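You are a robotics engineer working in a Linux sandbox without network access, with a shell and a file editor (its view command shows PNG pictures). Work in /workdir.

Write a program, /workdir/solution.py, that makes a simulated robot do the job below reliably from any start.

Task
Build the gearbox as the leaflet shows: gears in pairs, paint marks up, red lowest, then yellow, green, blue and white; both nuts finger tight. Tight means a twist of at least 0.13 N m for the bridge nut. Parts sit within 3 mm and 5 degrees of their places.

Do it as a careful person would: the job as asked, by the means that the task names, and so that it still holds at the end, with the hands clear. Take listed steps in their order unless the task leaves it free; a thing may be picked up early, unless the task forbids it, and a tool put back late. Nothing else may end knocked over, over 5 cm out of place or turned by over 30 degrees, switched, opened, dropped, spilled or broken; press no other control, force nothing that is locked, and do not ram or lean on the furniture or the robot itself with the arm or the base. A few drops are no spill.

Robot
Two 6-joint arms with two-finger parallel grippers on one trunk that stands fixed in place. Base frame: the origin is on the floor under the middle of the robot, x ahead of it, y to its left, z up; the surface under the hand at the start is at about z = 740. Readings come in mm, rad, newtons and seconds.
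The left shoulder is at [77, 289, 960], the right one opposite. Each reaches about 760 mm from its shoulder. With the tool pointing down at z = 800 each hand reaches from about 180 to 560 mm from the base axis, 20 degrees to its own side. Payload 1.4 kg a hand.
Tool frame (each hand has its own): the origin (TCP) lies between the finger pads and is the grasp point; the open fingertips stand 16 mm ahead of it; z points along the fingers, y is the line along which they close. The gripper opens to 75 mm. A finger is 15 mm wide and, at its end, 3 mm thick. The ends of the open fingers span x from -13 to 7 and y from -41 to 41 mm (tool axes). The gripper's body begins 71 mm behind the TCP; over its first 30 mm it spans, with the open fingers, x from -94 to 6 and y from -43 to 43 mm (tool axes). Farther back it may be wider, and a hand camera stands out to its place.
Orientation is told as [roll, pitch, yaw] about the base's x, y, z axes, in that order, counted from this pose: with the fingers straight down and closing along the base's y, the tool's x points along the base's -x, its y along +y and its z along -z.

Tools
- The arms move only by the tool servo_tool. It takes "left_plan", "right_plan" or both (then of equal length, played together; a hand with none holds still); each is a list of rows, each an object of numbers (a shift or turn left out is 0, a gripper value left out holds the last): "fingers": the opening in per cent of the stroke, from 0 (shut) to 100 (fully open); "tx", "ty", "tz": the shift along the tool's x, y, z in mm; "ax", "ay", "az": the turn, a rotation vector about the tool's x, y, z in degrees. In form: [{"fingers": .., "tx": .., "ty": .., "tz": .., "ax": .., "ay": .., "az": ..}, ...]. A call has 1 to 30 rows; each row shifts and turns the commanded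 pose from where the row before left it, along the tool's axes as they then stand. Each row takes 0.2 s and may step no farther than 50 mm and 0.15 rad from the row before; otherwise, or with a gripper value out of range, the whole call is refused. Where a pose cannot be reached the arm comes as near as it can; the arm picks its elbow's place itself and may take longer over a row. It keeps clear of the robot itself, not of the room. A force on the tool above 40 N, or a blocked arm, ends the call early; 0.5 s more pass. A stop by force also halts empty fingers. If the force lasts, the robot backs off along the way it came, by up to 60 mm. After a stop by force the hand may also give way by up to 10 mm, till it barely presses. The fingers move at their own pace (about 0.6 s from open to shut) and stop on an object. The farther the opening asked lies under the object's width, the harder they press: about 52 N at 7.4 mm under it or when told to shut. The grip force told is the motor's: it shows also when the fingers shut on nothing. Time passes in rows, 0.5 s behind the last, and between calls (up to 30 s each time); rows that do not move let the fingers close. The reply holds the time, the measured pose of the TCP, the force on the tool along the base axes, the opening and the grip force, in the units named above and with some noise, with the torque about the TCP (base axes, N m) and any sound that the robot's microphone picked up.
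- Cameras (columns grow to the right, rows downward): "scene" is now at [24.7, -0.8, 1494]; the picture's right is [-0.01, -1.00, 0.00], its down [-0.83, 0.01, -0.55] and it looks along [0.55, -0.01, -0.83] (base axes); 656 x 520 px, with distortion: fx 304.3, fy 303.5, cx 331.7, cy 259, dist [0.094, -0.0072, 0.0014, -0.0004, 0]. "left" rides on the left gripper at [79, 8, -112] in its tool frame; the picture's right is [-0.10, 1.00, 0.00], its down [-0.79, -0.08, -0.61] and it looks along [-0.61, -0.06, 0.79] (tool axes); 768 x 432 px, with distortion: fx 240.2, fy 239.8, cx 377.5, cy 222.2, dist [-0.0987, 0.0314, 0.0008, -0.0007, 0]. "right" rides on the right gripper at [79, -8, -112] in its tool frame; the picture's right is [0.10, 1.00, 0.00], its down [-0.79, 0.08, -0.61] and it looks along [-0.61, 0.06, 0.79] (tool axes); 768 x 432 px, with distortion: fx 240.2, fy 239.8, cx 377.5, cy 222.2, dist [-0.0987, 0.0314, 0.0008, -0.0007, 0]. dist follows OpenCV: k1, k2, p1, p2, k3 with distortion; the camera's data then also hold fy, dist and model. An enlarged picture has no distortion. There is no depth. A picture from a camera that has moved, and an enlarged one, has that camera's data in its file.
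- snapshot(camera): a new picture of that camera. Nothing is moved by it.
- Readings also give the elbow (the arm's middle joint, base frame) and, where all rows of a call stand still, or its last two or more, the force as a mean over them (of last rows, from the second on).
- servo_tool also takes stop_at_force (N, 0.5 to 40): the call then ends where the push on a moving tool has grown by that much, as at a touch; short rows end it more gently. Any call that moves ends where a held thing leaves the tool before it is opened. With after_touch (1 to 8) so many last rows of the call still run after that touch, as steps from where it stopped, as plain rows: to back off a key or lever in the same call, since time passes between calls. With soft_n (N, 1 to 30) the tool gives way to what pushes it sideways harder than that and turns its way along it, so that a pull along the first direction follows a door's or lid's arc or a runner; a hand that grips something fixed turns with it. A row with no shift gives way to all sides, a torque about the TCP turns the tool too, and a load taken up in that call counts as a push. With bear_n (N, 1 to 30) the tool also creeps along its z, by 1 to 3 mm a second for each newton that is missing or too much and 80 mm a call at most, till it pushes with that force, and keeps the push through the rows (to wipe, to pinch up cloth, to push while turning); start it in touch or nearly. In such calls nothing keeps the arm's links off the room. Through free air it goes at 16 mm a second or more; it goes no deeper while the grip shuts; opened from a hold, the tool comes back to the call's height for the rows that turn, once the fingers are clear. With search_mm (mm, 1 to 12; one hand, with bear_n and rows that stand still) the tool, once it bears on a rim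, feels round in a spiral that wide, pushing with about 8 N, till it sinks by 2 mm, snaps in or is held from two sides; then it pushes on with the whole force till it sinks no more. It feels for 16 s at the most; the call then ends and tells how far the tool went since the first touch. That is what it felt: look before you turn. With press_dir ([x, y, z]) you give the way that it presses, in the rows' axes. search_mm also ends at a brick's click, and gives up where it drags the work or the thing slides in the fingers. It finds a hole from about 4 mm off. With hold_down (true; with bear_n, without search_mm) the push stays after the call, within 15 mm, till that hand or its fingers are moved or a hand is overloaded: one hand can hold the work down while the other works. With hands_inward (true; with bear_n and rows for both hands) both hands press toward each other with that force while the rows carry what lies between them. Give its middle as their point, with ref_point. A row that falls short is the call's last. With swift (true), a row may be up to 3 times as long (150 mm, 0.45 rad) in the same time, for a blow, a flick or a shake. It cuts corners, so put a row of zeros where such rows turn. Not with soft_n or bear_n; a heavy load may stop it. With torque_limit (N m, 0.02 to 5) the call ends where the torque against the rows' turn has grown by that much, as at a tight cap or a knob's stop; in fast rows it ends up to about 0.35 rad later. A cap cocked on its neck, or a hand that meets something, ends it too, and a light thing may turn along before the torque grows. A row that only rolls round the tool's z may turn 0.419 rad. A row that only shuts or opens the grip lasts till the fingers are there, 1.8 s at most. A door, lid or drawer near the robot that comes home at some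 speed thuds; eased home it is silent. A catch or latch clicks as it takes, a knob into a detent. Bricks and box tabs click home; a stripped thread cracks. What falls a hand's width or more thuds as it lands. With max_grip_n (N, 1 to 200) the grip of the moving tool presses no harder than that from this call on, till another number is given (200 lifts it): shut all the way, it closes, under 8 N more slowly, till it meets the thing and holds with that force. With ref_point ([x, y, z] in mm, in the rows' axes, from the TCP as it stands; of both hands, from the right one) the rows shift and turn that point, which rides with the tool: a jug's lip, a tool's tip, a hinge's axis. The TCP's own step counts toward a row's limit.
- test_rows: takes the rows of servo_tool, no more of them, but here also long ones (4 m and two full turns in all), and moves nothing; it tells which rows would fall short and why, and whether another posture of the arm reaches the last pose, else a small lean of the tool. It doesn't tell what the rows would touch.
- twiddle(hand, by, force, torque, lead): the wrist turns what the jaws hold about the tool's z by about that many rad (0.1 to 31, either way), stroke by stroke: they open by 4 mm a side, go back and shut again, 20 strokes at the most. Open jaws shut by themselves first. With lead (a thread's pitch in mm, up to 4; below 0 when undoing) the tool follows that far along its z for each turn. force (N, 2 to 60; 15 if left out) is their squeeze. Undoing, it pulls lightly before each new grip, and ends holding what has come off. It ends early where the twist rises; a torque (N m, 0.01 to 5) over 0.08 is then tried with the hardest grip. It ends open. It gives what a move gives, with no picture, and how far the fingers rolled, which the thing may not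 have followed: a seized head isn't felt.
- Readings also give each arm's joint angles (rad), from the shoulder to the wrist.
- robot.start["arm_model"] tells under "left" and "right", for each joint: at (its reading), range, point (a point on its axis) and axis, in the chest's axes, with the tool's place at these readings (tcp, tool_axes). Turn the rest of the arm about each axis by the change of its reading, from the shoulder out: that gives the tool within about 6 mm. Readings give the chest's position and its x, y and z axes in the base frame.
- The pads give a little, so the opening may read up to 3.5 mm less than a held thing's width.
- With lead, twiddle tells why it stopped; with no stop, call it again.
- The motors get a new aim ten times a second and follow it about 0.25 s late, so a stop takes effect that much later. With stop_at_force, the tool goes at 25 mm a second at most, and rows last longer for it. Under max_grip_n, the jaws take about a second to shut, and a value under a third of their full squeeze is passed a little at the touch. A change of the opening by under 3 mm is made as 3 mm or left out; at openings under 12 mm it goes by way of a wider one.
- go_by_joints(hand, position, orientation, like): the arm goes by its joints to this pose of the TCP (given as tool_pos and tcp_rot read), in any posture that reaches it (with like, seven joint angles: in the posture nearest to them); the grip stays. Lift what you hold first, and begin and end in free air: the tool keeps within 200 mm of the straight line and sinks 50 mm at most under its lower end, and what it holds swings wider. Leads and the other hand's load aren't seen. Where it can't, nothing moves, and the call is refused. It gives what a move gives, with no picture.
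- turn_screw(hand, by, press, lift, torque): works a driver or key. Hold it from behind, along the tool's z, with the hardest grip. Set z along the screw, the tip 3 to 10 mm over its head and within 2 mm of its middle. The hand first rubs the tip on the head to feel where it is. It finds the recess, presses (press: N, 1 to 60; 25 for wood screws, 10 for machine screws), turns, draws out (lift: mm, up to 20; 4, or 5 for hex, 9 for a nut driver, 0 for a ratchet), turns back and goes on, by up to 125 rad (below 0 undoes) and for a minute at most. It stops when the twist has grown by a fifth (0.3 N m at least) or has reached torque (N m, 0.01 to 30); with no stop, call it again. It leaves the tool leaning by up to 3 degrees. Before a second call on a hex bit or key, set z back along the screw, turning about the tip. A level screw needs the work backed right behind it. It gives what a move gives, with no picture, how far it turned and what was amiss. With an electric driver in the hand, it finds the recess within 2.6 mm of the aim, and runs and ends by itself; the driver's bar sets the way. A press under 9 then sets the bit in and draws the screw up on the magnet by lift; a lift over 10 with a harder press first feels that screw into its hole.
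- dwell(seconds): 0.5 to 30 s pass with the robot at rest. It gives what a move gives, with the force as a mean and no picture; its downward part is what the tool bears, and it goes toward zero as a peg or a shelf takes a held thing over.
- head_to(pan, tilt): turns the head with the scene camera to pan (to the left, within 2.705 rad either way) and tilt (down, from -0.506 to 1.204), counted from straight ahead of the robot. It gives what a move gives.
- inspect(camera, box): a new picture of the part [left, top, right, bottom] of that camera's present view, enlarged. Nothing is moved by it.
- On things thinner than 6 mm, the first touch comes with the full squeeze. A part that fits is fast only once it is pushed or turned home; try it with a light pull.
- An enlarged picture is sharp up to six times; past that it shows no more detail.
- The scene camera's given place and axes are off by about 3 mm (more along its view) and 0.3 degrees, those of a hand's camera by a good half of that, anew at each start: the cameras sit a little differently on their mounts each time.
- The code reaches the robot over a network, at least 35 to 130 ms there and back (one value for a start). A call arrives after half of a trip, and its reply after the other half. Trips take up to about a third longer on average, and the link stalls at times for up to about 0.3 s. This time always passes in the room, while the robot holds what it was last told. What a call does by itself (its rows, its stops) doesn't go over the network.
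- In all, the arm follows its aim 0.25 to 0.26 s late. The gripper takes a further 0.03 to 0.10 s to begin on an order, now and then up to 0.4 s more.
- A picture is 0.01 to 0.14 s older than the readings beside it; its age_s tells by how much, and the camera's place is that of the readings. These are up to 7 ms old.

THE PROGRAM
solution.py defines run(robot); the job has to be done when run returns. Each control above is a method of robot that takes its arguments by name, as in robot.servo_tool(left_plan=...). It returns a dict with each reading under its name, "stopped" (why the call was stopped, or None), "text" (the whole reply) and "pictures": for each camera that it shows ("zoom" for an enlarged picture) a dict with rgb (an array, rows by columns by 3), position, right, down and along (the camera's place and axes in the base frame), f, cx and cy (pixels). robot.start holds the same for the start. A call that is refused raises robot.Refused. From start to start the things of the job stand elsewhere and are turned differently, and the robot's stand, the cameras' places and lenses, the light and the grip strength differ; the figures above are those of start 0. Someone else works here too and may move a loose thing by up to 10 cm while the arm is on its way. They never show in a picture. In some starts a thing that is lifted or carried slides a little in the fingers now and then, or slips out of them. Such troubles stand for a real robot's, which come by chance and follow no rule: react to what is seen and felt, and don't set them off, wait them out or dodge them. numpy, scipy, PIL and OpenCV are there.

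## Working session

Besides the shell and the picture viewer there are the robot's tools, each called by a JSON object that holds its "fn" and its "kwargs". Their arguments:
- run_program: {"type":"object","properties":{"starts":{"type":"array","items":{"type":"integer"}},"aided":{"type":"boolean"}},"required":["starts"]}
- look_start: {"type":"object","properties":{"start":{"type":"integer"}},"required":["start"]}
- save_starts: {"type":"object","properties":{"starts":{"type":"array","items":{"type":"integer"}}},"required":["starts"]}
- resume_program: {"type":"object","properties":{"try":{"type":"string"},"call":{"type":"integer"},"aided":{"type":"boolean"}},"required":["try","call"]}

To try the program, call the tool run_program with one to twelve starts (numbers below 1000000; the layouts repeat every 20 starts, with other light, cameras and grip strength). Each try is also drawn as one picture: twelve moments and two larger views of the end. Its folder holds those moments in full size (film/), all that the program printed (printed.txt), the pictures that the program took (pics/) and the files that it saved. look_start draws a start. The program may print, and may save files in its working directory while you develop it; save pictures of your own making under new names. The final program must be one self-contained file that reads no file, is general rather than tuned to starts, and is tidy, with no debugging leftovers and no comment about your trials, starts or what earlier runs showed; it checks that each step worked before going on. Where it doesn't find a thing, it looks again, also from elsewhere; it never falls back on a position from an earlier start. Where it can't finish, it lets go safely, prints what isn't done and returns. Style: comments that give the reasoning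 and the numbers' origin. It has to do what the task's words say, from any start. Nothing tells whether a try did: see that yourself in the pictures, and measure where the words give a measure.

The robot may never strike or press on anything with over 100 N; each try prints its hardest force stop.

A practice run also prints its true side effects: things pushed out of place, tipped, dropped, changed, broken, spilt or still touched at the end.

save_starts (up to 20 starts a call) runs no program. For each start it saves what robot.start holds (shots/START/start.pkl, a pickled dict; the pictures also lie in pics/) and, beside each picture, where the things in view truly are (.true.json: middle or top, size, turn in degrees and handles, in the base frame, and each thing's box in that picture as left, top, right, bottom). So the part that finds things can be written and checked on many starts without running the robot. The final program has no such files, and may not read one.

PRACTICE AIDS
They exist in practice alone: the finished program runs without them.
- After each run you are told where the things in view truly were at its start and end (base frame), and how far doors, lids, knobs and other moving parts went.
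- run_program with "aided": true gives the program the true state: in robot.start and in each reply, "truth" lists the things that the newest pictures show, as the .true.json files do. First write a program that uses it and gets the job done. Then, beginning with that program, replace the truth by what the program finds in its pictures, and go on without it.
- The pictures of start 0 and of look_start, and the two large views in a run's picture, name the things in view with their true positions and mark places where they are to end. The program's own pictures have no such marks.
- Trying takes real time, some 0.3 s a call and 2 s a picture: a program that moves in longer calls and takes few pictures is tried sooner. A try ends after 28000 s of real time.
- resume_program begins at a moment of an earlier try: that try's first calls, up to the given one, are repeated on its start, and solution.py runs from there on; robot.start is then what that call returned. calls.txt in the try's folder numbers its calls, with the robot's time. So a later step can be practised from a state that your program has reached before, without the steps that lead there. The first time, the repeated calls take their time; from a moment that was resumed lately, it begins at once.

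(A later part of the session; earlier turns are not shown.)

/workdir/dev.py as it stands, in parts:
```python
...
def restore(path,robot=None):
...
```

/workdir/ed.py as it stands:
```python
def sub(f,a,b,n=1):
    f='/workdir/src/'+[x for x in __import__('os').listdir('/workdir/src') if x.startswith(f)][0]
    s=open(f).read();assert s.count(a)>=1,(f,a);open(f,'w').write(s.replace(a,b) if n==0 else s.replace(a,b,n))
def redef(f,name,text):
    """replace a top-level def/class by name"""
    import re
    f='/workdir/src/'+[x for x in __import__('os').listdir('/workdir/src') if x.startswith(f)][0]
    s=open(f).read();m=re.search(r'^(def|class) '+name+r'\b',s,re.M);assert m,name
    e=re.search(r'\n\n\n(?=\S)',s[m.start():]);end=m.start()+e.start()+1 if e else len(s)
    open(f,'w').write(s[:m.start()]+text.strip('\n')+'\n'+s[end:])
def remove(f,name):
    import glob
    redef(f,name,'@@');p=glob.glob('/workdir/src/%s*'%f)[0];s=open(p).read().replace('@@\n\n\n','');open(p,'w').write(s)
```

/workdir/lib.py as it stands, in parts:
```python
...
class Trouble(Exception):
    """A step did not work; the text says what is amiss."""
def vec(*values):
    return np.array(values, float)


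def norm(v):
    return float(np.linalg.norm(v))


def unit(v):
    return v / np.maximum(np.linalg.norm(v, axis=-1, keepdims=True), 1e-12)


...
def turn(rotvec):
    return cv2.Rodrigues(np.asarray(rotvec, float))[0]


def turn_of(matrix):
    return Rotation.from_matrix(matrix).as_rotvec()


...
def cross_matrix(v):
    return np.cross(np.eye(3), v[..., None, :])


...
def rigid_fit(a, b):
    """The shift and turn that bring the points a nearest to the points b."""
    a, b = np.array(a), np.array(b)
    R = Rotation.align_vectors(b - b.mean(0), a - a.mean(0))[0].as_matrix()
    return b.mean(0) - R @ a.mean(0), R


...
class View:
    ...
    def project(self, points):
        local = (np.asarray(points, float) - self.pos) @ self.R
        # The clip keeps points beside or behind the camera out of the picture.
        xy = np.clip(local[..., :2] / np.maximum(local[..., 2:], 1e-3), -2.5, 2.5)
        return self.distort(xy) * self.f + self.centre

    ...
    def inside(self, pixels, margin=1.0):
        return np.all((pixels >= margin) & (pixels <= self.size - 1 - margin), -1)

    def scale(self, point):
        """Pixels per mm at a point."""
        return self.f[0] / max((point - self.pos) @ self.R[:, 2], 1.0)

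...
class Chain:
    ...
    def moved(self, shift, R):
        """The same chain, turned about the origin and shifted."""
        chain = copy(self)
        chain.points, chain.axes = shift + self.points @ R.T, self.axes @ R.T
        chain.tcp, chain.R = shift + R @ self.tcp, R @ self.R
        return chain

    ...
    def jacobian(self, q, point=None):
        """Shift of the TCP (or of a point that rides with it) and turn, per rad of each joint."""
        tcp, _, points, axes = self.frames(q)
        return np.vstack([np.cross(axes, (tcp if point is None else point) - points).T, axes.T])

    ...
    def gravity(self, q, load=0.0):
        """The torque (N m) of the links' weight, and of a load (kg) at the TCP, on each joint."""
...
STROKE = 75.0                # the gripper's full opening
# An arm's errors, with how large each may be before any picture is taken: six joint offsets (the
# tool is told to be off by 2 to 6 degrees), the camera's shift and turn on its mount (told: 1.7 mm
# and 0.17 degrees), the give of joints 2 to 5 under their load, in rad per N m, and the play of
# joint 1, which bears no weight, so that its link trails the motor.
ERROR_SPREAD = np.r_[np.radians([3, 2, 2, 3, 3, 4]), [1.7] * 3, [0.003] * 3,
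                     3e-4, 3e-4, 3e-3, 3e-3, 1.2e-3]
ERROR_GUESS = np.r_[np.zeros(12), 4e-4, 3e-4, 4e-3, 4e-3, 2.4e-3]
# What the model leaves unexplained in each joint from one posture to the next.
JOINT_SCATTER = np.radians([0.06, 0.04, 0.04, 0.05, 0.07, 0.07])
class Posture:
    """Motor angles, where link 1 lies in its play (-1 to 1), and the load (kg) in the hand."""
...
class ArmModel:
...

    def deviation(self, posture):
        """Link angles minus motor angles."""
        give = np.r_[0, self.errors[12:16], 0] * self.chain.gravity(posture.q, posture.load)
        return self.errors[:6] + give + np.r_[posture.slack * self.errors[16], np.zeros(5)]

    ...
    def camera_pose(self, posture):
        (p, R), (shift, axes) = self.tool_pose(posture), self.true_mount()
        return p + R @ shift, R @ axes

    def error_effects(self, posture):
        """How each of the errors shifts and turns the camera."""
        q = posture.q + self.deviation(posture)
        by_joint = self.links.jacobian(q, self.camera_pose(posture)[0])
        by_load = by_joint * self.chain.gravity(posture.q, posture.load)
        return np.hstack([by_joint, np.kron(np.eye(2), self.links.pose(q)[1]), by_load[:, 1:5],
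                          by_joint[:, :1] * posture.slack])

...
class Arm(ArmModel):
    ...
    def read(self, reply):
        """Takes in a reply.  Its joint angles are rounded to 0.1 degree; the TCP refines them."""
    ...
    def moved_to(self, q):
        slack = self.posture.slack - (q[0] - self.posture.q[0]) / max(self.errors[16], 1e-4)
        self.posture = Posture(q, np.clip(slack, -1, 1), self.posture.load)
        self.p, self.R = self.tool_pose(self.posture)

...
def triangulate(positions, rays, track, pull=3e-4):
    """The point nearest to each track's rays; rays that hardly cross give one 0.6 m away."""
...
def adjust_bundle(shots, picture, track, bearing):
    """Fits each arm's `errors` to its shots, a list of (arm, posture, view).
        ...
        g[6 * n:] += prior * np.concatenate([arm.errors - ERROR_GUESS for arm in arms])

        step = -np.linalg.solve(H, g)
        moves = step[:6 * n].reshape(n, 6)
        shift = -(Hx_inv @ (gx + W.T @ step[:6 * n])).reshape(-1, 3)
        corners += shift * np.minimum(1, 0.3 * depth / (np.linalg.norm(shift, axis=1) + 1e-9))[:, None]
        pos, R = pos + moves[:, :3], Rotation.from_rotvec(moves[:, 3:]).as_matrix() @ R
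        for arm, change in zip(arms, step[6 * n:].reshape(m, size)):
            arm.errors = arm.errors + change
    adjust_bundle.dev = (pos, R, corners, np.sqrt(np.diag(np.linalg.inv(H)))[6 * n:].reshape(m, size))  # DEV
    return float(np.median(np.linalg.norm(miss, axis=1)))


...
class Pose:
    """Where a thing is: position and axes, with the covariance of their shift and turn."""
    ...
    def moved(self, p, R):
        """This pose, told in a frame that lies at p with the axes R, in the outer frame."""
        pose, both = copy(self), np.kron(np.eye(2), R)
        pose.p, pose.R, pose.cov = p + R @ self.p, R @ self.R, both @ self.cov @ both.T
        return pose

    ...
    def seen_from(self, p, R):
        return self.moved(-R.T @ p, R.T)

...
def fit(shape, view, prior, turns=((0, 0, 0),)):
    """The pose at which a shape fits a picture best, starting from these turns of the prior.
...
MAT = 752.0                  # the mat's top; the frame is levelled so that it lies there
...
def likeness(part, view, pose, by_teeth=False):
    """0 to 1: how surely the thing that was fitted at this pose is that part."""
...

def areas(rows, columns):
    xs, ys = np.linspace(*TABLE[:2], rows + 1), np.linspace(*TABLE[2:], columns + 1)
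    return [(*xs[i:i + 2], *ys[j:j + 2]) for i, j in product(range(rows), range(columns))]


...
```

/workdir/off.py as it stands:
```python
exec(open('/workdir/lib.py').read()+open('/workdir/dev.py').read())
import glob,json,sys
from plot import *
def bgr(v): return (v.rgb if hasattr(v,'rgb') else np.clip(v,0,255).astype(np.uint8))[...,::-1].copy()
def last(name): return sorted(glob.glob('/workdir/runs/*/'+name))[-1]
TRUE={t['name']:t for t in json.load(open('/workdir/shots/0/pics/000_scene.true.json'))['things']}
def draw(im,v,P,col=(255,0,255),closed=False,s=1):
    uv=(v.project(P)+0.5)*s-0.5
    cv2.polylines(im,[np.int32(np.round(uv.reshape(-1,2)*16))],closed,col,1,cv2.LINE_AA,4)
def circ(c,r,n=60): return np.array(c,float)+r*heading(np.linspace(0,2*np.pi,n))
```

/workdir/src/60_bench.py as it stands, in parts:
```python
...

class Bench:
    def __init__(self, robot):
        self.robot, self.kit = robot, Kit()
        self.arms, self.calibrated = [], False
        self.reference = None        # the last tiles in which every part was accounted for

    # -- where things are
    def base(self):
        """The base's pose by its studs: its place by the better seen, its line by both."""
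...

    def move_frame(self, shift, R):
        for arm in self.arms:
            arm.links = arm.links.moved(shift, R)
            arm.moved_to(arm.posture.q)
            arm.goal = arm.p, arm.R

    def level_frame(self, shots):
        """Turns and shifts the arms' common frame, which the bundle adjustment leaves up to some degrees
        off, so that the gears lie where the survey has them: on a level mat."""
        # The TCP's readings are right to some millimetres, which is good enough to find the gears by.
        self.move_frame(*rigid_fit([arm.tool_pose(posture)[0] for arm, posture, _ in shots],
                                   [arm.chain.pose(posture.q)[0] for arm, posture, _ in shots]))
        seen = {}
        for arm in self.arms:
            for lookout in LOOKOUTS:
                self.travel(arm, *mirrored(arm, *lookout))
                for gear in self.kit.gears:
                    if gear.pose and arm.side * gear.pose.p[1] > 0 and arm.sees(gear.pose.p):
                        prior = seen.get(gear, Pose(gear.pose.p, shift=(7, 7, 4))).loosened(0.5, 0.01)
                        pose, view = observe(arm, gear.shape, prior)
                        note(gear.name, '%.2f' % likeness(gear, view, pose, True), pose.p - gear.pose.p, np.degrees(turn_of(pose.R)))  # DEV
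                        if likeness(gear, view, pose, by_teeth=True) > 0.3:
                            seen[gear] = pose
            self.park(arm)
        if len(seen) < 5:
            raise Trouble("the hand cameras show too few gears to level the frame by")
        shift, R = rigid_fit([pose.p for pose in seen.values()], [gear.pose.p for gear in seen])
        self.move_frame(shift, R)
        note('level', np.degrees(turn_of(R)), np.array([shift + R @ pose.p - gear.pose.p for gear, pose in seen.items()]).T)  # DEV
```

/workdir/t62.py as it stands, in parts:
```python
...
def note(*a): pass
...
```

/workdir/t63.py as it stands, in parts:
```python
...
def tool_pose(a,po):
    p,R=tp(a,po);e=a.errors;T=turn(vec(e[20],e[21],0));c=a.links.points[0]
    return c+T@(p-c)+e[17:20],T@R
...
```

```bash
cd /workdir && cat src/70_steps* src/90_job* src/55_room*
```

```text
# ------------------------------------------------------------------------------------------------
# The leaflet's steps.  Each returns the arm that did it, with its hand just over the part.
# ------------------------------------------------------------------------------------------------
def sight_fixed(arm, part, shape=None):
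    """Measures a part of the gearbox anew: the base is loose, and each arm errs in its own way."""
    return sight(arm, part, Pose(at_height(part.pose.p, part.level), shift=(3.5, 3.5, 1), tilt=0.008), shape)


def halo(point, radius):
    return point + radius * heading(np.arange(8) * np.pi / 4)


def nudges(R, steps=(0, 0, 2, -2, 3.5)):
    """Offsets toward the camera for one go after another: it errs most along its line of sight."""
    return np.outer(steps, unit(R[:, 0] * [1, 1, 0]))


def set_shaft(bench, shaft):
    """Stands a shaft in its bearing, 25 mm deep."""
    over = lambda height: shaft.onto.pose.p + (SHAFT_LENGTH + height) * UP
    arm, R = fetch(bench, shaft, over(0), (35, 0, -26), lift=45)
    for nudge in nudges(R):
        bench.travel(arm, *arm.held.tool_for(over(38), R))
        sight(arm, shaft.onto, Pose(at_height(shaft.onto.pose.p, BEARING_TOP), shift=(4, 4, 0.5), tilt=0.005))
        check_hold(arm)
        line_up(arm, over(0) + nudge, R, 12, 5)
        if lower(arm, over(-13) + nudge, R, 3) < 8:
            break
        arm.go(*arm.held.tool_for(over(38), R), step=8)
        check_hold(arm)
    else:
        raise Trouble(f"the {shaft.name} does not enter its bearing")
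    lower(arm, over(-25), R, 4)
    release(arm, 50)
    return arm


def thread_ring(bench, ring):
    """Puts a collar, gear or sleeve onto its shaft."""
    shaft = ring.onto
    # Heights of the ring's top over the shaft's: where it clears the studs, and where it is let go
    # to slide the rest of the way, since the gripper's body would come down on the shafts and posts.
    high, low = ring.height + 22, max(ring.level + 1 - SHAFT_TOP, -50)
    arm, R = fetch(bench, ring, shaft.pose.p, (high, 0, low), lift=25)
    for nudge in nudges(R):
        bench.travel(arm, *vantage(bench, arm, shaft.pose.p + high * UP, R, halo(shaft.pose.p, shaft.bore + 4)))
        top = sight_fixed(arm, shaft).p
        check_hold(arm)
        arm.go(*arm.held.tool_for(top + (high - 4) * UP, R), step=15, learn=0.6)
        line_up(arm, top + nudge, R, ring.height + 11, ring.height + 4)
        if lower(arm, top + nudge + max(low, ring.height - 18) * UP, R, 3) < 11:
            break
        arm.go(*arm.held.tool_for(top + high * UP, R), step=8)
    else:
        raise Trouble(f"the {ring.name} does not go onto its shaft")
    lower(arm, top + low * UP, R, 8)
    release(arm, ring.height + 12 - low)
    return arm


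def bar_grip(pose, way, lean, skew=0.0):
    """Where the tool goes to take the bridge across its middle, facing its small bush (way 1) or
    its large one (-1).  The jaws turn it into line with a hand that comes askew."""
    x, y, _ = way * pose.R[:, 1]
    R = swing(UP, pose.axis) @ tool_axes(np.arctan2(y, x) + skew, lean)
    return pose.point(BRIDGE_MIDDLE - 10.7 * UP) - R @ FINGER_CORNER, R


def skew_opening(skew):
    """The pads touch the bridge over 18 mm; 5 mm are left free on each side."""
    return (BRIDGE_SIZE[0] + 18 * abs(np.sin(skew))) / np.cos(skew) + 10


def plan_bridge(bench, seat):
    """An arm and a grip that reach both the bridge and its seat, with as little skew as will do."""
    bridge, options = bench.kit.bridge, []
    others = bench.cylinders(bridge)
    for arm, lean in product(bench.arms, (0.65, 0.75, 0.8)):
        # The hand comes from its own side; the wrist cannot turn it round.
        way = 1 if arm.side * seat.R[1, 1] < 0 else -1
        if clearance(arm, column(bar_grip(seat, way, lean), (50, 0)), 54, others) < 0:
            continue
        for skew in np.arange(-0.45, 0.46, 0.075):
            turned = bridge.pose.at(BRIDGE_MIDDLE)
            turned.R = turn(skew * UP) @ turned.R
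            room = min(ROOMY, distance(placed(points_of(bridge.blocks), turned.point(-BRIDGE_MIDDLE), turned.R), others),
                       clearance(arm, column(bar_grip(bridge.pose, way, lean, skew), (HOVER, 15, 0)),
                                 skew_opening(skew), others, bend=0.65))
            options.append((room - 20 * abs(skew) - 3 * lean, room, arm, way, lean, skew))
    if not options or max(option[1] for option in options) < 0:
        raise Trouble("no hand has room and reach for the bridge")
    note('plan', max(options, key=lambda option: option[0]))  # DEV
    return max((option for option in options if option[1] >= 0), key=lambda option: option[0])[2:]


def lower_bridge(arm, seat, offset):
    """Takes the bridge down toward its seat; returns at what height over it the higher end is seen."""
    lower(arm, seat.p + offset, seat.R @ arm.held.pose.R.T, 3)
    check_hold(arm)
    leads = arm.held.part.leads
    note('height', (arm.held.pose.moved(arm.p, arm.R).point(leads) - seat.point(leads))[:, 2])  # DEV
    return np.max((arm.held.pose.moved(arm.p, arm.R).point(leads) - seat.point(leads))[:, 2])


def set_bridge(bench, bridge):
    """Lays the bridge over the studs and shafts."""
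    seat, rise = bench.seat(bridge), STUD_TOP - SHOULDER
    arm, way, lean, skew = plan_bridge(bench, seat)
    pick(bench, arm, bridge, lambda pose: bar_grip(pose, way, lean, skew), 35, opening=skew_opening(skew))
    axes = lambda: seat.R @ arm.held.pose.R.T
    for nudge in nudges(axes(), (0, 0, 1, -1, 0)):
        tips = np.vstack([halo(stud.pose.p, 10) for stud in bench.kit.studs])
        bench.travel(arm, *vantage(bench, arm, seat.p + (rise + 18) * UP, axes(), tips))
        for stud in bench.kit.studs:
            sight_fixed(arm, stud)
        note('studs apart', norm(bench.kit.studs[0].pose.p - bench.kit.studs[1].pose.p))  # DEV
        seat = bench.seat(bridge)
        check_hold(arm)
        arm.go(*arm.held.tool_for(seat.p + (rise + 16) * UP, axes()), step=15, learn=0.6)
        line_up(arm, seat.p + nudge, axes(), rise + 11, rise + 4)
        # It has to pass the studs' tips freely.  The shafts may lean and bind in the bushes; the soft
        # arm pushes with some 0.3 N for each mm that it is sent under the seat.
        if lower_bridge(arm, seat, nudge + (rise - 10) * UP) < rise - 4 and any(
                lower_bridge(arm, seat, -depth * UP) < 2.5 for depth in (3, 15, 28)):
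            break
        arm.go(*arm.held.tool_for(seat.p + (rise + 18) * UP, axes()), step=5)
    else:
        raise Trouble("the bridge does not go onto its seat")
    arm.go(*arm.held.tool_for(seat.p, axes()), step=5)
    release(arm, HOVER)
    return arm


# ------------------------------------------------------------------------------------------------
# The job, with its checks, and what is done when a step goes wrong.
# ------------------------------------------------------------------------------------------------
STEPS = {"shaft": set_shaft, "ring": thread_ring, "gear": thread_ring, "bridge": set_bridge, "nut": start_nut}
ATTEMPTS = 6


def check_place(bench, arm, part):
    """Makes sure by sight that a part sits in its place; a nut may be anywhere on the thread."""
    part.forget()
    seat, is_nut = bench.seat(part), part.kind == "nut"
    play, spins = (NUT_TRAVEL / 2, np.arange(-2, 4) * np.pi / 18) if is_nut else (0.0, [0.0])
    prior = Pose(seat.p + play * UP, seat.R, (2, 2, 1.5 + play / 2), 0.015, 0.5 if is_nut else 0.02)
    pose = sight(arm, part, prior, part.seated, np.outer(spins, UP))
    note('seated', pose.p - seat.p, np.degrees(turn_of(pose.R)))  # DEV
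    if abs(pose.p[2] - prior.p[2]) > 3 + play:
        raise Trouble(f"the {part.name} does not sit down in its place")
    part.placed = True


def build(bench, part):
    if not part.placed:
        bench.survey()
        if not part.pose:
            raise Trouble(f"the {part.name} is not to be found")
        arm = STEPS[part.kind](bench, part)
        check_place(bench, arm, part)
        bench.park(arm)
    if part.kind == "nut":
        tighten(bench, part)


def withdraw(bench, arm):
    """Gets a hand out of the work, and what it still holds back to where it was taken."""
    arm.rest()
    arm.goal = arm.p, arm.R
    if arm.held and arm.gap < arm.held.gap - 4:
        arm.held, arm.posture.load = None, 0.0
    if not arm.held:
        if norm(arm.p - arm.parking[0]) < 40:
            return arm.anchor()
        arm.set_fingers(arm.gap + 10)
    # Straight up till all is clear; toward the shoulder as well where the arm is too short for that.
    ways = (arm.p + up * UP - back * heading(arm.bearing_of(arm.p)) for back in (0, 25) for up in range(25, 151, 25))
    arm.go(next((p for p in ways if clearance(arm, [(p, arm.R)], arm.gap, *bench.around(arm), bend=0.4) > 8),
                arm.p + 25 * UP), step=8)
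    if arm.held:
        put_back(bench, arm)
    bench.park(arm)


def recover(bench, part):
    """Clears the hands away after a trouble.  A part that was lost near its place may have got there;
    else it has to be found anew."""
    place = bench.seat(part).point(part.middle) if bench.calibrated else None
    look = bench.calibrated and (not part.pose or any(norm((arm.p - place)[:2]) < 80 for arm in bench.arms))
    for arm in bench.arms:
        withdraw(bench, arm)
    if look or not part.placed:
        part.forget()
    if look:
        arm = bench.overlook(place)
        with suppress(Trouble):
            check_place(bench, arm, part)
        bench.park(arm)


def let_go(bench, arm):
    """Leaves the work for good.  What cannot be put back is lowered till it rests on something."""
    with suppress(Trouble):
        withdraw(bench, arm)
    if arm.held:
        with suppress(Trouble):
            while arm.p[2] < arm.goal[0][2] + 6 and arm.goal[0][2] > MAT:
                arm.go(arm.goal[0] - 8 * UP, step=4)
        with suppress(Trouble):
            release(arm, HOVER)


def run(robot):
    work(Bench(robot))


def work(bench, first=0):
    for index, part in enumerate(bench.kit.order):
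        if index < first: continue  # DEV
        for attempt in range(ATTEMPTS):
            note('==', index, part.name, '%.0f' % time.process_time())  # DEV
            checkpoint(bench, 'cp')  # DEV
            try:
                if attempt:
                    recover(bench, part)
                if not bench.calibrated:
                    bench.prepare()
                build(bench, part)
                break
            except Trouble as trouble:
                note('TROUBLE', trouble, [(arm.p, arm.gap) for arm in bench.arms], part.pose and part.pose.p)  # DEV
                print(f"{part.name}: {trouble}"[:110])
        else:
            for arm in bench.arms:
                let_go(bench, arm)
            print("Not done:", ", ".join(part.name for part in bench.kit.order[index:]))
            return
    print("The gearbox is built, and both nuts are tight.")


# ------------------------------------------------------------------------------------------------
# Keeping clear.  What stands on the mat is a list of upright cylinders (x, y, radius, top), and
# what moves is a cloud of spheres (x, y, z, radius).
# ------------------------------------------------------------------------------------------------
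EMPTY = np.zeros((0, 4))


def spheres_along(a, b, radius, pitch=7.0):
    a, b = np.asarray(a, float), np.asarray(b, float)
    return np.linspace(np.r_[a, radius], np.r_[b, radius], int(norm(b - a) / pitch) + 2)


@lru_cache(maxsize=64)
def hand_spheres(gap, side):
    """The hand in the tool's axes, measured in the other hand's pictures: the fingers, which widen
    and thicken toward the body, the body's face, its motor, and the camera on its bar."""
    cloud = []
    for back, sign in product(np.linspace(0, 78, 13), (-1, 1)):
        far, thick = np.interp(back, (0, 42, 58, 66), (-5, -43, -70, -100)), 3 + back / 3
        for y in (gap / 2, gap / 2 + thick):
            cloud.append(spheres_along((7, sign * y, 16 - back), (far, sign * y, 16 - back), 0))
    cloud += [spheres_along((5, y, -67), (-92, y, -67), 5) for y in np.linspace(-38, 38, 11)]
    cloud += [spheres_along((-44, 0, -95), (-44, 0, -190), 32, 15),
              spheres_along((0, 8 * side, -123), (88, 8 * side, -123), 8),
              spheres_along((86, 8 * side, -120), (90, 8 * side, -124), 19)]
    return np.vstack(cloud)


def placed(spheres, p, R):
    return np.c_[p + spheres[:, :3] @ R.T, spheres[:, 3]]


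def points_of(blocks):
    """Points on the sides and faces of these blocks, as spheres of no size."""
    cloud = []
    for y, radius, low, high in blocks:
        sides = product([radius], np.linspace(low, high, int((high - low) / 15) + 2))
        for r, z in (*sides, *product(np.arange(0.1, radius - 4, 9), (low, high))):
            cloud.append(vec(0, y, z) + r * heading(np.arange(0, 2 * np.pi, 8 / r)))
    return np.pad(np.vstack(cloud), ((0, 0), (0, 1)))


def cylinders_of(blocks, pose):
    """Cylinders that hold these blocks; blocks that lie or lean are covered by many thin ones."""
    if abs(pose.axis[2]) > 0.99:
        return [(*pose.point((0, y, high))[:2], radius, max(pose.point([(0, y, low), (0, y, high)])[:, 2]))
                for y, radius, low, high in blocks]
    return [(x, y, 2, z + 1) for x, y, z in pose.point(points_of(blocks)[:, :3])]


def distance(spheres, cylinders):
    """The least distance between a cloud and the cylinders; below 0 where they overlap."""
    aside = np.linalg.norm(spheres[:, None, :2] - cylinders[:, :2], axis=2) - cylinders[:, 2]
    above = spheres[:, 2:3] - cylinders[:, 3]
    apart = np.hypot(np.maximum(aside, 0), np.maximum(above, 0)) + np.minimum(np.maximum(aside, above), 0)
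    return float(np.min(apart - spheres[:, 3:]))


def clearance(arm, poses, gap, cylinders, cargo=EMPTY, bend=0.7, floor=-np.inf):
    """How near hand, forearm and cargo come to the cylinders in these poses; -inf out of reach.
    It looks no further once the room is under `floor`."""
    least, links, hand = np.inf, None, np.vstack([hand_spheres(round(gap), arm.side), cargo])
    for p, R in poses:
        links = arm.links_for(p, R, links, bend)
        if links is None:
            return -np.inf
        elbow, wrist = arm.links.frames(links)[2][2:4]
        motors = spheres_along(p + R @ vec(-44, 0, -166), wrist, 50, 25)
        cloud = np.vstack([placed(hand, p, R), motors, spheres_along(elbow, wrist, 45, 30)])
        least = min(least, distance(cloud, cylinders))
        if least < floor:
            break
    return least


def detours(p0, R0, p, R):
    """Ways between two poses as lists of legs, the shortest first: straight, over what is between
    them, or round it on the near or the far side, turning the hand evenly, early or late."""
    ways = []
    for option in product((0, 15, 30, 50, 80, 120, 170, 230), (0, -60, -130, 60, 120), (0, 1), (0, -0.35, 0.35), (0, -0.5, 0.5)):
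        rise, aside, arch, along, early = option
        a, b = (at_height(end, max(end[2], min(p0[2], p[2]) + rise)) for end in (p0, p))
        via = a + (0.5 + along) * (b - a) + vec(aside, 0, 0)
        via = at_height(via, max(a[2], b[2]) if arch else via[2]), turn((0.5 + early) * turn_of(R @ R0.T)) @ R0
        corners = [(p0, R0), (a, R0), via, (b, R), (p, R)] if any(option) else [(p0, R0), (p, R)]
        legs = [(a, b) for a, b in zip(corners, corners[1:]) if norm(a[0] - b[0]) + norm(a[1] - b[1]) > 1e-3]
        ways.append((sum(norm(a[0] - b[0]) for a, b in legs) + 20 * abs(early) + 60 * abs(along), legs))
    return [legs for _, legs in sorted(ways, key=lambda way: way[0])]


def route(arm, p, R, gap, cylinders, cargo):
    """Poses that lead to p, R by the shortest way that has room to spare, else by the roomiest."""
    bend = min(0.55, (arm.posture.q + arm.deviation(arm.posture))[2] - 0.15)     # it may begin stretched
    room_at = lambda poses, floor: clearance(arm, poses, gap, cylinders, cargo, bend, floor)
    ends = min(room_at([end], -np.inf) for end in (arm.goal, (p, R)))    # no way has more room
    most, best = min(0, ends - 3), None
    for legs in detours(*arm.goal, p, R):
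        room = room_at([pose for a, b in legs for pose in arm.poses_to(*b, 12, a)], most + 0.5)
        if room > most + 0.5:
            most, best = room, [pose for a, b in legs for pose in arm.poses_to(*b, 30, a)] or [(p, R)]
        if most > min(18, ends - 2):
            break
    if best is None:
        raise Trouble(f"the {arm.name} hand finds no free way")
    return best
```

```bash
cd /workdir && rm -rf src_v5 && cp -r src src_v5 && cat > p70.py <<'EOF'
from ed import *
sub('25','''# An arm's errors, with how large each may be before any picture is taken: six joint offsets (the
# tool is told to be off by 2 to 6 degrees), the camera's shift and turn on its mount (told: 1.7 mm
# and 0.17 degrees), the give of joints 2 to 5 under their load, in rad per N m, and the play of
# joint 1, which bears no weight, so that its link trails the motor.
ERROR_SPREAD = np.r_[np.radians([3, 2, 2, 3, 3, 4]), [1.7] * 3, [0.003] * 3,
                     3e-4, 3e-4, 3e-3, 3e-3, 1.2e-3]
ERROR_GUESS = np.r_[np.zeros(12), 4e-4, 3e-4, 4e-3, 4e-3, 2.4e-3]
''','''# An arm's errors, with how large each may be before any picture is taken: six joint offsets (the
# tool is told to be off by 2 to 6 degrees), the camera's shift and turn on its mount (told: 1.7 mm
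# and 0.17 degrees), the give of joints 2 to 5 under their load, in rad per N m, the play of joint 1,
# which bears no weight, so that its link trails the motor, and the shoulder's shift and tilt.
ERROR_SPREAD = np.r_[np.radians([0.5, 2, 2, 3, 3, 4]), [1.7] * 3, [0.003] * 3,
                     3e-4, 3e-4, 3e-3, 3e-3, 1.2e-3, [15] * 3, [0.01] * 2]
ERROR_GUESS = np.r_[np.zeros(12), 5e-4, 3e-4, 5e-3, 7e-3, 2.4e-3, np.zeros(5)]
''')
sub('25','''    def deviation(self, posture):''','''    def correct(self, change):
        self.errors = self.errors + change
        shoulder, tilt = self.chain.points[0], turn(np.r_[self.errors[20:], 0])
        self.links = self.chain.moved(shoulder - tilt @ shoulder + self.errors[17:20], tilt)

    def deviation(self, posture):''')
sub('25','''        q = posture.q + self.deviation(posture)
        by_joint = self.links.jacobian(q, self.camera_pose(posture)[0])
        by_load = by_joint * self.chain.gravity(posture.q, posture.load)
        return np.hstack([by_joint, np.kron(np.eye(2), self.links.pose(q)[1]), by_load[:, 1:5],
                          by_joint[:, :1] * posture.slack])''','''        q, camera = posture.q + self.deviation(posture), self.camera_pose(posture)[0]
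        by_joint, by_shoulder = self.links.jacobian(q, camera), np.eye(6)
        by_load = by_joint * self.chain.gravity(posture.q, posture.load)
        by_shoulder[:3, 3:] = -cross_matrix(camera - self.links.points[0])
        return np.hstack([by_joint, np.kron(np.eye(2), self.links.pose(q)[1]), by_load[:, 1:5],
                          by_joint[:, :1] * posture.slack, by_shoulder[:, :5]])''')
sub('30','arm.errors = arm.errors + change','arm.correct(change)')
sub('30','''    adjust_bundle.dev = (pos, R, corners, np.sqrt(np.diag(np.linalg.inv(H)))[6 * n:].reshape(m, size))  # DEV
''','')
redef('60','Bench',open('src/60_bench.py').read().split('class Bench:')[1].join(['class Bench:','']).split('    def move_frame')[0]+'''    def level_frame(self, shots):
        """Turns and shifts the arms' common frame, which the bundle adjustment leaves up to some degrees
        off, so that the gears lie where the survey has them: on a level mat."""
        for arm, posture, view in shots:
            (view.pos, view.R), view.hand = arm.camera_pose(posture), (*arm.tool_pose(posture), STROKE, None)
        # The TCP's readings are right to some millimetres, which is good enough to find the gears by.
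        frame = rigid_fit([view.hand[0] for _, _, view in shots],
                          [arm.chain.pose(posture.q)[0] for arm, posture, _ in shots])
        for spread in (7, 2):
            priors = {gear: Pose(gear.pose.p, shift=spread).seen_from(*frame) for gear in self.kit.gears if gear.pose}
            seen = cross_bearings(priors, [view for _, _, view in shots])
            frame = rigid_fit_of_most(list(seen.values()), [gear.pose.p for gear in seen])
            self.dev = seen, frame  # DEV
        for arm in self.arms:
            arm.links = arm.links.moved(*frame)
            arm.moved_to(arm.posture.q)
            arm.goal = arm.p, arm.R
        note('level', np.degrees(turn_of(frame[1])), np.array([frame[0] + frame[1] @ p - gear.pose.p for gear, p in seen.items()]).T)  # DEV
''')
sub('50','''def areas(rows''','''def cross_bearings(priors, views):
    """Where gears are by the bearings in which these pictures show them near their priors.  Those
    seen fewer than three times, or from within 20 degrees, are left out."""
    sightings, found = {gear: [] for gear in priors}, {}
    for view, (gear, prior) in product(views, priors.items()):
        if view.scale(prior.p) > 0.55 and view.inside(view.project(prior.p), 25):
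            pose = fit(gear.shape, view, prior)
            if likeness(gear, view, pose) > 0.3:
                sightings[gear].append((view.pos, unit(pose.p - view.pos)))
    for gear, lines in sightings.items():
        while len(lines) >= 3:
            eyes, rays = np.transpose(lines, (1, 0, 2))
            point = triangulate(eyes, rays, np.zeros(len(lines), int), pull=0.0)[0]
            miss = np.linalg.norm(np.cross(point - eyes, rays), axis=1)
            if miss.max() < 1.5:
                if (rays @ rays.T).min() < np.cos(0.35):
                    found[gear] = point
                break
            del lines[miss.argmax()]
    return found


def rigid_fit_of_most(a, b):
    """A rigid fit without the pairs that stay over 5 mm apart: a gear may have been moved."""
    while len(a) >= 5:
        shift, R = rigid_fit(a, b)
        miss = np.linalg.norm(shift + np.array(a) @ R.T - b, axis=1)
        if miss.max() < 5:
            return shift, R
        a, b = (np.delete(points, miss.argmax(), 0) for points in (a, b))
    raise Trouble("the hand cameras show too few gears to level the frame by")


def areas(rows''')
EOF
python3 p70.py && python3 build.py e0.py && sed -n '/def level_frame/,$p' src/60_bench.py | head -40; cat src/45_parts* | sed -n 1,179p
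```

```text
    def level_frame(self, shots):
        """Turns and shifts the arms' common frame, which the bundle adjustment leaves up to some degrees
        off, so that the gears lie where the survey has them: on a level mat."""
        for arm, posture, view in shots:
            (view.pos, view.R), view.hand = arm.camera_pose(posture), (*arm.tool_pose(posture), STROKE, None)
        # The TCP's readings are right to some millimetres, which is good enough to find the gears by.
        frame = rigid_fit([view.hand[0] for _, _, view in shots],
                          [arm.chain.pose(posture.q)[0] for arm, posture, _ in shots])
        for spread in (7, 2):
            priors = {gear: Pose(gear.pose.p, shift=spread).seen_from(*frame) for gear in self.kit.gears if gear.pose}
            seen = cross_bearings(priors, [view for _, _, view in shots])
            frame = rigid_fit_of_most(list(seen.values()), [gear.pose.p for gear in seen])
            self.dev = seen, frame  # DEV
        for arm in self.arms:
            arm.links = arm.links.moved(*frame)
            arm.moved_to(arm.posture.q)
            arm.goal = arm.p, arm.R
        note('level', np.degrees(turn_of(frame[1])), np.array([frame[0] + frame[1] @ p - gear.pose.p for gear, p in seen.items()]).T)  # DEV


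# ------------------------------------------------------------------------------------------------
# The kit's parts.  Their sizes were measured in the hand cameras' pictures.
# ------------------------------------------------------------------------------------------------
MAT = 752.0                  # the mat's top; the frame is levelled so that it lies there
THIN, THICK = 8.5, 11.0      # the shafts' radii
SHAFT_LENGTH = 155.0
BEARING_TOP, SHAFT_TOP, STUD_TOP = MAT + 30, MAT + 160, MAT + 174
SHOULDER, BRIDGE_TOP = MAT + 146.5, MAT + 158.5      # the bridge lies on the posts' shoulders
# The base and the bridge have their origin on the thick shaft's axis and y toward the thin one's.
SHAFT_AT, STUD_AT = {THIN: 62.0, THICK: 0.0}, {THIN: 125.0, THICK: -75.0}
BRIDGE_MIDDLE, BRIDGE_SIZE = vec(0, 25, 0), vec(44, 232, 12)
NUT_FLATS, NUT_HEIGHT, PITCH = 17.0, 13.0, 1.5


def prism(corners, height):
    """The top and upright edges of a prism over these corners, given counter-clockwise."""
    corners = np.array(corners, float)
    following = np.roll(corners, -1, 0)
    sides = unit(np.cross(following - corners, UP))
    return ([(a, b, UP, side) for a, b, side in zip(corners, following, sides)]
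            + [(a, a - height * UP, m, n) for a, m, n in zip(corners, sides, np.roll(sides, 1, 0))])


def gear_shape(bore, pitch_radius):
    return Shape([(bore + 1.5, 0, 1), (bore + 6.0, 0, -1)],
                 [(bore + 0.5, bore + 6.5, -7, 0), (bore + 0.5, pitch_radius + 2, -19, -7)], silhouettes=False)


def toothed_shape(bore, teeth):
    """A gear as seen from any side.  The teeth are trapezoids, 2 pi mm apart on the pitch circle."""
    corners = np.array([(teeth + out) * heading((2 * np.pi * k + along) / teeth) for k in range(teeth)
                        for out, along in ((-2.45, -1.9), (1.55, -0.85), (1.55, 0.85), (-2.45, 1.9))])
    lines = [(a + z * UP, b + z * UP, way * UP, way * UP)
             for a, b in zip(corners, np.roll(corners, -1, 0)) for z, way in ((-7.5, 1), (-19, -1))]
    lines += [(tip - 7.5 * UP, tip - 19 * UP, unit(tip), unit(tip)) for tip in corners[1::4]]
    return Shape([*gear_shape(bore, teeth).rims, (bore + 1.0, -19, 0)],
                 [(bore + 0.5, bore + 6.5, -7, 0), (bore + 0.5, teeth - 2.5, -19, -7.5)], lines,
                 silhouettes=False, period=2 * np.pi / teeth)


def ring_shape(bore, radius, height):
    return Shape([(bore + 1.0, 0, 1), (radius - 0.4, 0, -1), (radius, 0.4 - height, 0)],
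                 [(bore + 0.6, radius, -height, 0)])


def shaft_top_shape(radius, length):
    return Shape([(radius - 2, 0, -1), (radius, -2, 0)], [(-1, radius, -length, -2)])


def shaft_foot_shape(radius, length):
    return Shape([(radius, 2, 0)], [(-1, radius, 2, length)])


def shaft_shape(radius):
    """A shaft as seen from any side; it is told in pieces so that its flanks count the most."""
    cuts = np.linspace(2 - SHAFT_LENGTH, -2, 6)
    return Shape([(radius - 2, 0, 0), (radius, -2, 0), (radius, cuts[0], 0), (radius - 2, -SHAFT_LENGTH, 0)],
                 [(-1, radius, low, high) for low, high in zip(cuts, cuts[1:])])


def bearing_shape(bore):
    return Shape([(bore + 4.05, 0, 1), (bore + 8.95, 0, -1)])


STUD_SHAPE = Shape([(4, 0, -1), (5, -1.8, 0), (8.7, -27, 0)], [(-1, 5, -27, -1.5), (-1, 9, -50, -27.5)])
STUD_TIP = Shape(STUD_SHAPE.rims[:2], [(-1, 5, -15, -1.5)])      # what stands out of the bridge
NUT_SHAPE = Shape([(5.25, 0, 1), (11, -12.7, 0), (5.25, -13, 0)], [(5, 8.4, -11, 0), (5, 11, -13, -11)],
                  prism(NUT_FLATS / np.sqrt(3) * heading(np.arange(6) * np.pi / 3), 10.5),
                  silhouettes=False, period=np.pi / 3)
BRIDGE_SHAPE = Shape([(radius, 1, 0, y) for bore, y in SHAFT_AT.items() for radius in (bore + 0.7, bore + 5.6)]
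                     + [(6.3, 0, 0, y) for y in STUD_AT.values()],
                     lines=prism(BRIDGE_MIDDLE + BRIDGE_SIZE / 2 * [[1, 1, 0], [-1, 1, 0], [-1, -1, 0], [1, -1, 0]], 12),
                     period=2 * np.pi)
# Either end of the bridge, from the middle of its stud hole, with y toward the other end.
BRIDGE_END = Shape([(6.3, 0, 0)], lines=prism([(-22, 60, 0), (-22, -16, 0), (22, -16, 0), (22, 60, 0)], 12)[:3])

# Top faces as the cameras show them: a colour, and the range of its brightest channel.
TINTS = {"red": ((200, 70, 68), 60, 255), "yellow": ((205, 180, 55), 70, 255),
         "green": ((55, 150, 85), 50, 255), "blue": ((65, 108, 200), 60, 255),
         "white": ((210, 210, 210), 125, 255), "black": ((40, 40, 44), 0, 95),
         "brass": ((170, 135, 55), 40, 255), "steel": ((150, 150, 155), 40, 255)}


class Part:
    """A part of the kit.  `height` is that of its top face when it stands on the mat; the fingers
    take it by `width`, down to `depth` under that face; its tint shows on a circle of radius
    `mark`; `blocks` are cylinders (y, radius, low z, high z) that hold it; `leads` are the points
    of its underside that have to find their way when it is put in place.  `shape` has the edges
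    that show from above, `whole` those that show from any side."""

    def __init__(self, kind, name, shape, height, width, depth, tint, mark, blocks,
                 bore=0.0, mass=0.0, teeth=0, whole=None):
        self.kind, self.name, self.shape, self.whole = kind, name, shape, whole or shape
        self.height, self.width, self.depth = height, width, depth
        self.tint, self.mark = tint, mark * heading(np.arange(12) * np.pi / 6)
        self.blocks, self.bore, self.mass, self.teeth = np.array(blocks, float), bore, mass, teeth
        self.leads, self.middle = -height * UP[None], vec(0, self.blocks[:, 0].mean(), 0)
        self.centre = self.middle - height / 2 * UP
        self.span = max(height / 2, np.ptp(self.blocks[:, 0]) / 2 + self.blocks[0, 1])     # from that centre
        self.pose, self.placed = None, False
        self.first_seen = self.last_seen = None

    def belongs(self, onto, station, level, seated=None):
        """Tells its place in the gearbox: on which other part, at which y of the base, with its top
        at which height, and the edges that it shows there."""
        self.onto, self.station, self.level, self.seated = onto, station, level, seated or self.shape
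        return self

    def stands(self):
        """Whether it stands upright on the mat, as far as a picture can tell."""
        return self.pose.axis[2] > np.cos(0.09) and abs(self.pose.p[2] - MAT - self.height) < 4

    def overturned(self):
        return self.pose is not None and self.pose.axis[2] < np.cos(1.0)

    def outline(self):
        return self.seated if self.placed else self.whole if self.overturned() else self.shape

    def forget(self):
        """Has it looked for anew."""
        if self.pose:
            self.last_seen, self.pose, self.placed = self.pose.point(self.centre), None, False


def steel(radius, bore, height):
    """The mass (kg) of a steel ring."""
    return 7.85e-6 * np.pi * (radius ** 2 - bore ** 2) * height


def ring(name, bore, radius, height, tint):
    return Part("ring", name, ring_shape(bore, radius, height), height, 2 * radius, height - 1, tint, bore + 3,
                [(0, radius, -height, 0)], bore, steel(radius, bore, height))


def gear(name, bore, teeth, tint):
    """The gears are of module 2, so the number of teeth is also the pitch radius.  They are taken
    by the hub, which stands 7 mm high."""
    return Part("gear", name, gear_shape(bore, teeth), 19, 2 * bore + 13, 7, tint, bore + 3.7,
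                [(0, teeth + 2, -19, -7), (0, bore + 6.5, -7, 0)], bore, steel(teeth - 1, bore, 12), teeth,
                toothed_shape(bore, teeth))


def side_of_kit(bore, size, finish):
    """The bearing, shaft, rings, stud and nut of one side of the gearbox, from the bottom up."""
    bearing = Part("bearing", f"{size} bearing", bearing_shape(bore), BEARING_TOP - MAT, 0, 0, "black", bore + 6.5,
                   [(0, bore + 18.5, -30, 0)], bore).belongs(None, SHAFT_AT[bore], BEARING_TOP)
    shaft = Part("shaft", f"{size} shaft", shaft_top_shape(bore, 120), SHAFT_LENGTH, 2 * bore, 30, "steel", 3,
                 [(0, bore, -SHAFT_LENGTH, 0)], bore, steel(bore, 0, SHAFT_LENGTH), whole=shaft_shape(bore))
    shaft.belongs(bearing, SHAFT_AT[bore], SHAFT_TOP, shaft_top_shape(bore, 12))
    rings = [ring(f"{size} collar", bore, bore + 8, 8, "brass"),
             *(gear(f"{tint} {finish} gear", bore, teeth if bore == THIN else 62 - teeth, tint)
               for tint, teeth in (("red", 18), ("yellow", 22), ("green", 26), ("blue", 30), ("white", 34))),
             ring(f"{size} sleeve", bore, bore + 5.5, 12, "black")]
    for part, level in zip(rings, BEARING_TOP + np.cumsum([part.height for part in rings])):
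        hiding = [*part.shape.tubes, (-1, bore + 1, 0, SHAFT_TOP - level)]
        part.belongs(shaft, SHAFT_AT[bore], level, Shape(part.shape.rims, hiding, silhouettes=False))
    stud = Part("stud", f"stud by the {size} shaft", STUD_SHAPE, STUD_TOP - MAT, 0, 0, "steel", 2,
                [(0, 5, -50, 0), (0, 9, -STUD_TOP + MAT, SHOULDER - STUD_TOP)]).belongs(None, STUD_AT[bore], STUD_TOP)
    nut = Part("nut", f"nut by the {size} shaft", NUT_SHAPE, NUT_HEIGHT, NUT_FLATS, 9, "brass", 7, [(0, 11, -13, 0)],
               mass=0.02).belongs(stud, STUD_AT[bore], BRIDGE_TOP + NUT_HEIGHT)
    bearing.placed = stud.placed = True      # they are of a piece with the base
    return bearing, shaft, rings, stud, nut


class Kit:
    """All the parts; `order` is that in which the leaflet has them put in place."""

    def __init__(self):
        self.bearings, self.shafts, rings, self.studs, self.nuts = zip(side_of_kit(THIN, "thin", "bright"),
                                                                       side_of_kit(THICK, "thick", "dark"))
        self.rings = [part for pair in zip(*rings) for part in pair]
        self.gears = [part for part in self.rings if part.kind == "gear"]
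        self.bridge = Part("bridge", "bridge", BRIDGE_SHAPE, 12, 44, 11, "brass", THICK + 3.2,
                           [(y, 24, -12, 0) for y in np.linspace(-72, 122, 11)], mass=0.27).belongs(None, 0, BRIDGE_TOP)
        self.bridge.leads = np.array([(0, y, -12) for y in STUD_AT.values()])
        self.order = [*self.shafts, *self.rings, self.bridge, *self.nuts]
        self.parts = [*self.bearings, *self.studs, *self.order]
```

```bash
cd /workdir && cat > t65.py <<'EOF'
exec(open('off.py').read())
import time
def note(*a): pass
TOPS=np.array([[*t['centre'][:2],MAT+t['size'][2]] for t in TRUE.values() if 'size' in t and t['centre'][2]<835])
TOPS=np.vstack([TOPS,[[600,-31,764]]])[:16]
def load(f):
    s=f.split('_')[1][:-4];b,shots,M,seen=restore(f)
    d=sorted(glob.glob('runs/057_start'+s)+glob.glob('runs/054_start'+s)+glob.glob('runs/040_start'+s))[0]
    k=0
    for g in sorted(glob.glob(d+'/pics/*_zoom.png'),key=lambda f:int(f.split('/')[-1].split('_')[0])):
        rgb=cv2.imread(g)[...,::-1].copy()
        if rgb.shape[1]!=768: continue
        v=shots[k][2];v.rgb=rgb;v.image=rgb.astype(np.float32);k+=1
        if k==28: break
    for g in b.kit.gears:
        if g.first_seen is not None: g.pose=Pose(g.first_seen)
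    return s,b,shots,M,seen
if __name__=='__main__':
  for f in sorted(glob.glob('/tmp/cal_*.pkl'))[int(sys.argv[1])::2]:
    s,b,shots,M,seen=load(f)
    for a in b.arms: a.errors=ERROR_GUESS.copy();a.links=a.chain
    adjust_bundle(shots,*M);t0=time.time()
    try: b.level_frame(shots)
    except Trouble as t: print(s,t);continue
    t0=time.time()-t0;got,fr=b.dev
    G=np.array([fr[0]+fr[1]@p for p in got.values()]);T=TOPS[cdist(G,TOPS).argmin(1)];t,R=rigid_fit(G,T);res=G@R.T+t-T
    line='%s %.0fs n=%d res %s'%(s,t0,len(got),np.sqrt((res**2).mean(0)))
    arms={a.name:a for a in b.arms};P=[];T=[]
    for n,m,local,p in seen:
        k=np.linalg.norm(TOPS-p,axis=1).argmin()
        if norm(TOPS[k]-p)>14 or any((TOPS[k]==t).all() for t in T): continue
        c,R=arms[n].camera_pose(Posture(m));P.append(c+R@local);T.append(TOPS[k])
    if P:
        t,R=rigid_fit(P,T);c=vec(475,-30,770);dz=(np.array(P)-T)[:,2]
        line+=' | %s %s dz %.1f..%.1f'%(np.degrees(turn_of(R)),(t+R@c-c).round(1),dz.min(),dz.max())
    print(line,flush=True)
EOF
(OMP_NUM_THREADS=1 python3 t65.py 0 > /tmp/a0.txt 2>&1 & OMP_NUM_THREADS=1 python3 t65.py 1 > /tmp/a1.txt 2>&1; wait); cat /tmp/a0.txt /tmp/a1.txt
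```

```text
101 8s n=5 res [0.21 0.46 0.44] | [0.02 0.03 0.28] [-4.1 -3.2  0.9] dz -1.5..-0.1
104 the hand cameras show too few gears to level the frame by
106 9s n=5 res [0.14 0.62 0.32] | [0.03 0.1  0.04] [ 0.4 -0.1  0.8] dz -1.5..-0.1
41 the hand cameras show too few gears to level the frame by
47 10s n=7 res [0.21 0.5  0.46]
49 the hand cameras show too few gears to level the frame by
60 9s n=7 res [0.36 0.44 0.61] | [0.09 0.27 0.1 ] [-3.   0.6  0.8] dz -1.6..0.3
73 9s n=6 res [0.19 0.73 0.23] | [ 0.05 -0.45  0.08] [-6.4 -6.8  1. ] dz -2.5..-0.1
76 8s n=6 res [0.26 0.3  0.14] | [-0.02 -0.42  0.03] [ 6.2 -3.8  1.6] dz -2.9..-0.6
79 8s n=5 res [0.24 0.45 0.2 ] | [-0.06  0.02  0.23] [-1.6  1.2  0.4] dz -1.1..0.5
103 8s n=6 res [0.12 0.23 0.26] | [ 0.14 -0.15 -0.25] [-2.6  3.6  1.1] dz -2.5..0.0
105 the hand cameras show too few gears to level the frame by
111 9s n=7 res [0.23 0.39 0.32] | [0.08 0.01 0.05] [-2.1 -2.4  0.8] dz -1.8..-0.1
42 10s n=7 res [0.14 0.65 0.14]
48 10s n=5 res [0.15 0.12 0.32]
51 9s n=5 res [0.1  0.32 0.14]
72 9s n=6 res [0.24 0.43 0.42] | [-0.04  0.18 -0.05] [-8.5 -3.5  0.4] dz -0.9..1.2
75 9s n=6 res [0.2  0.47 0.06] | [-0.08  0.44 -0.41] [-2.1  0.6  0.2] dz -1.3..1.8
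77 the hand cameras show too few gears to level the frame by
```

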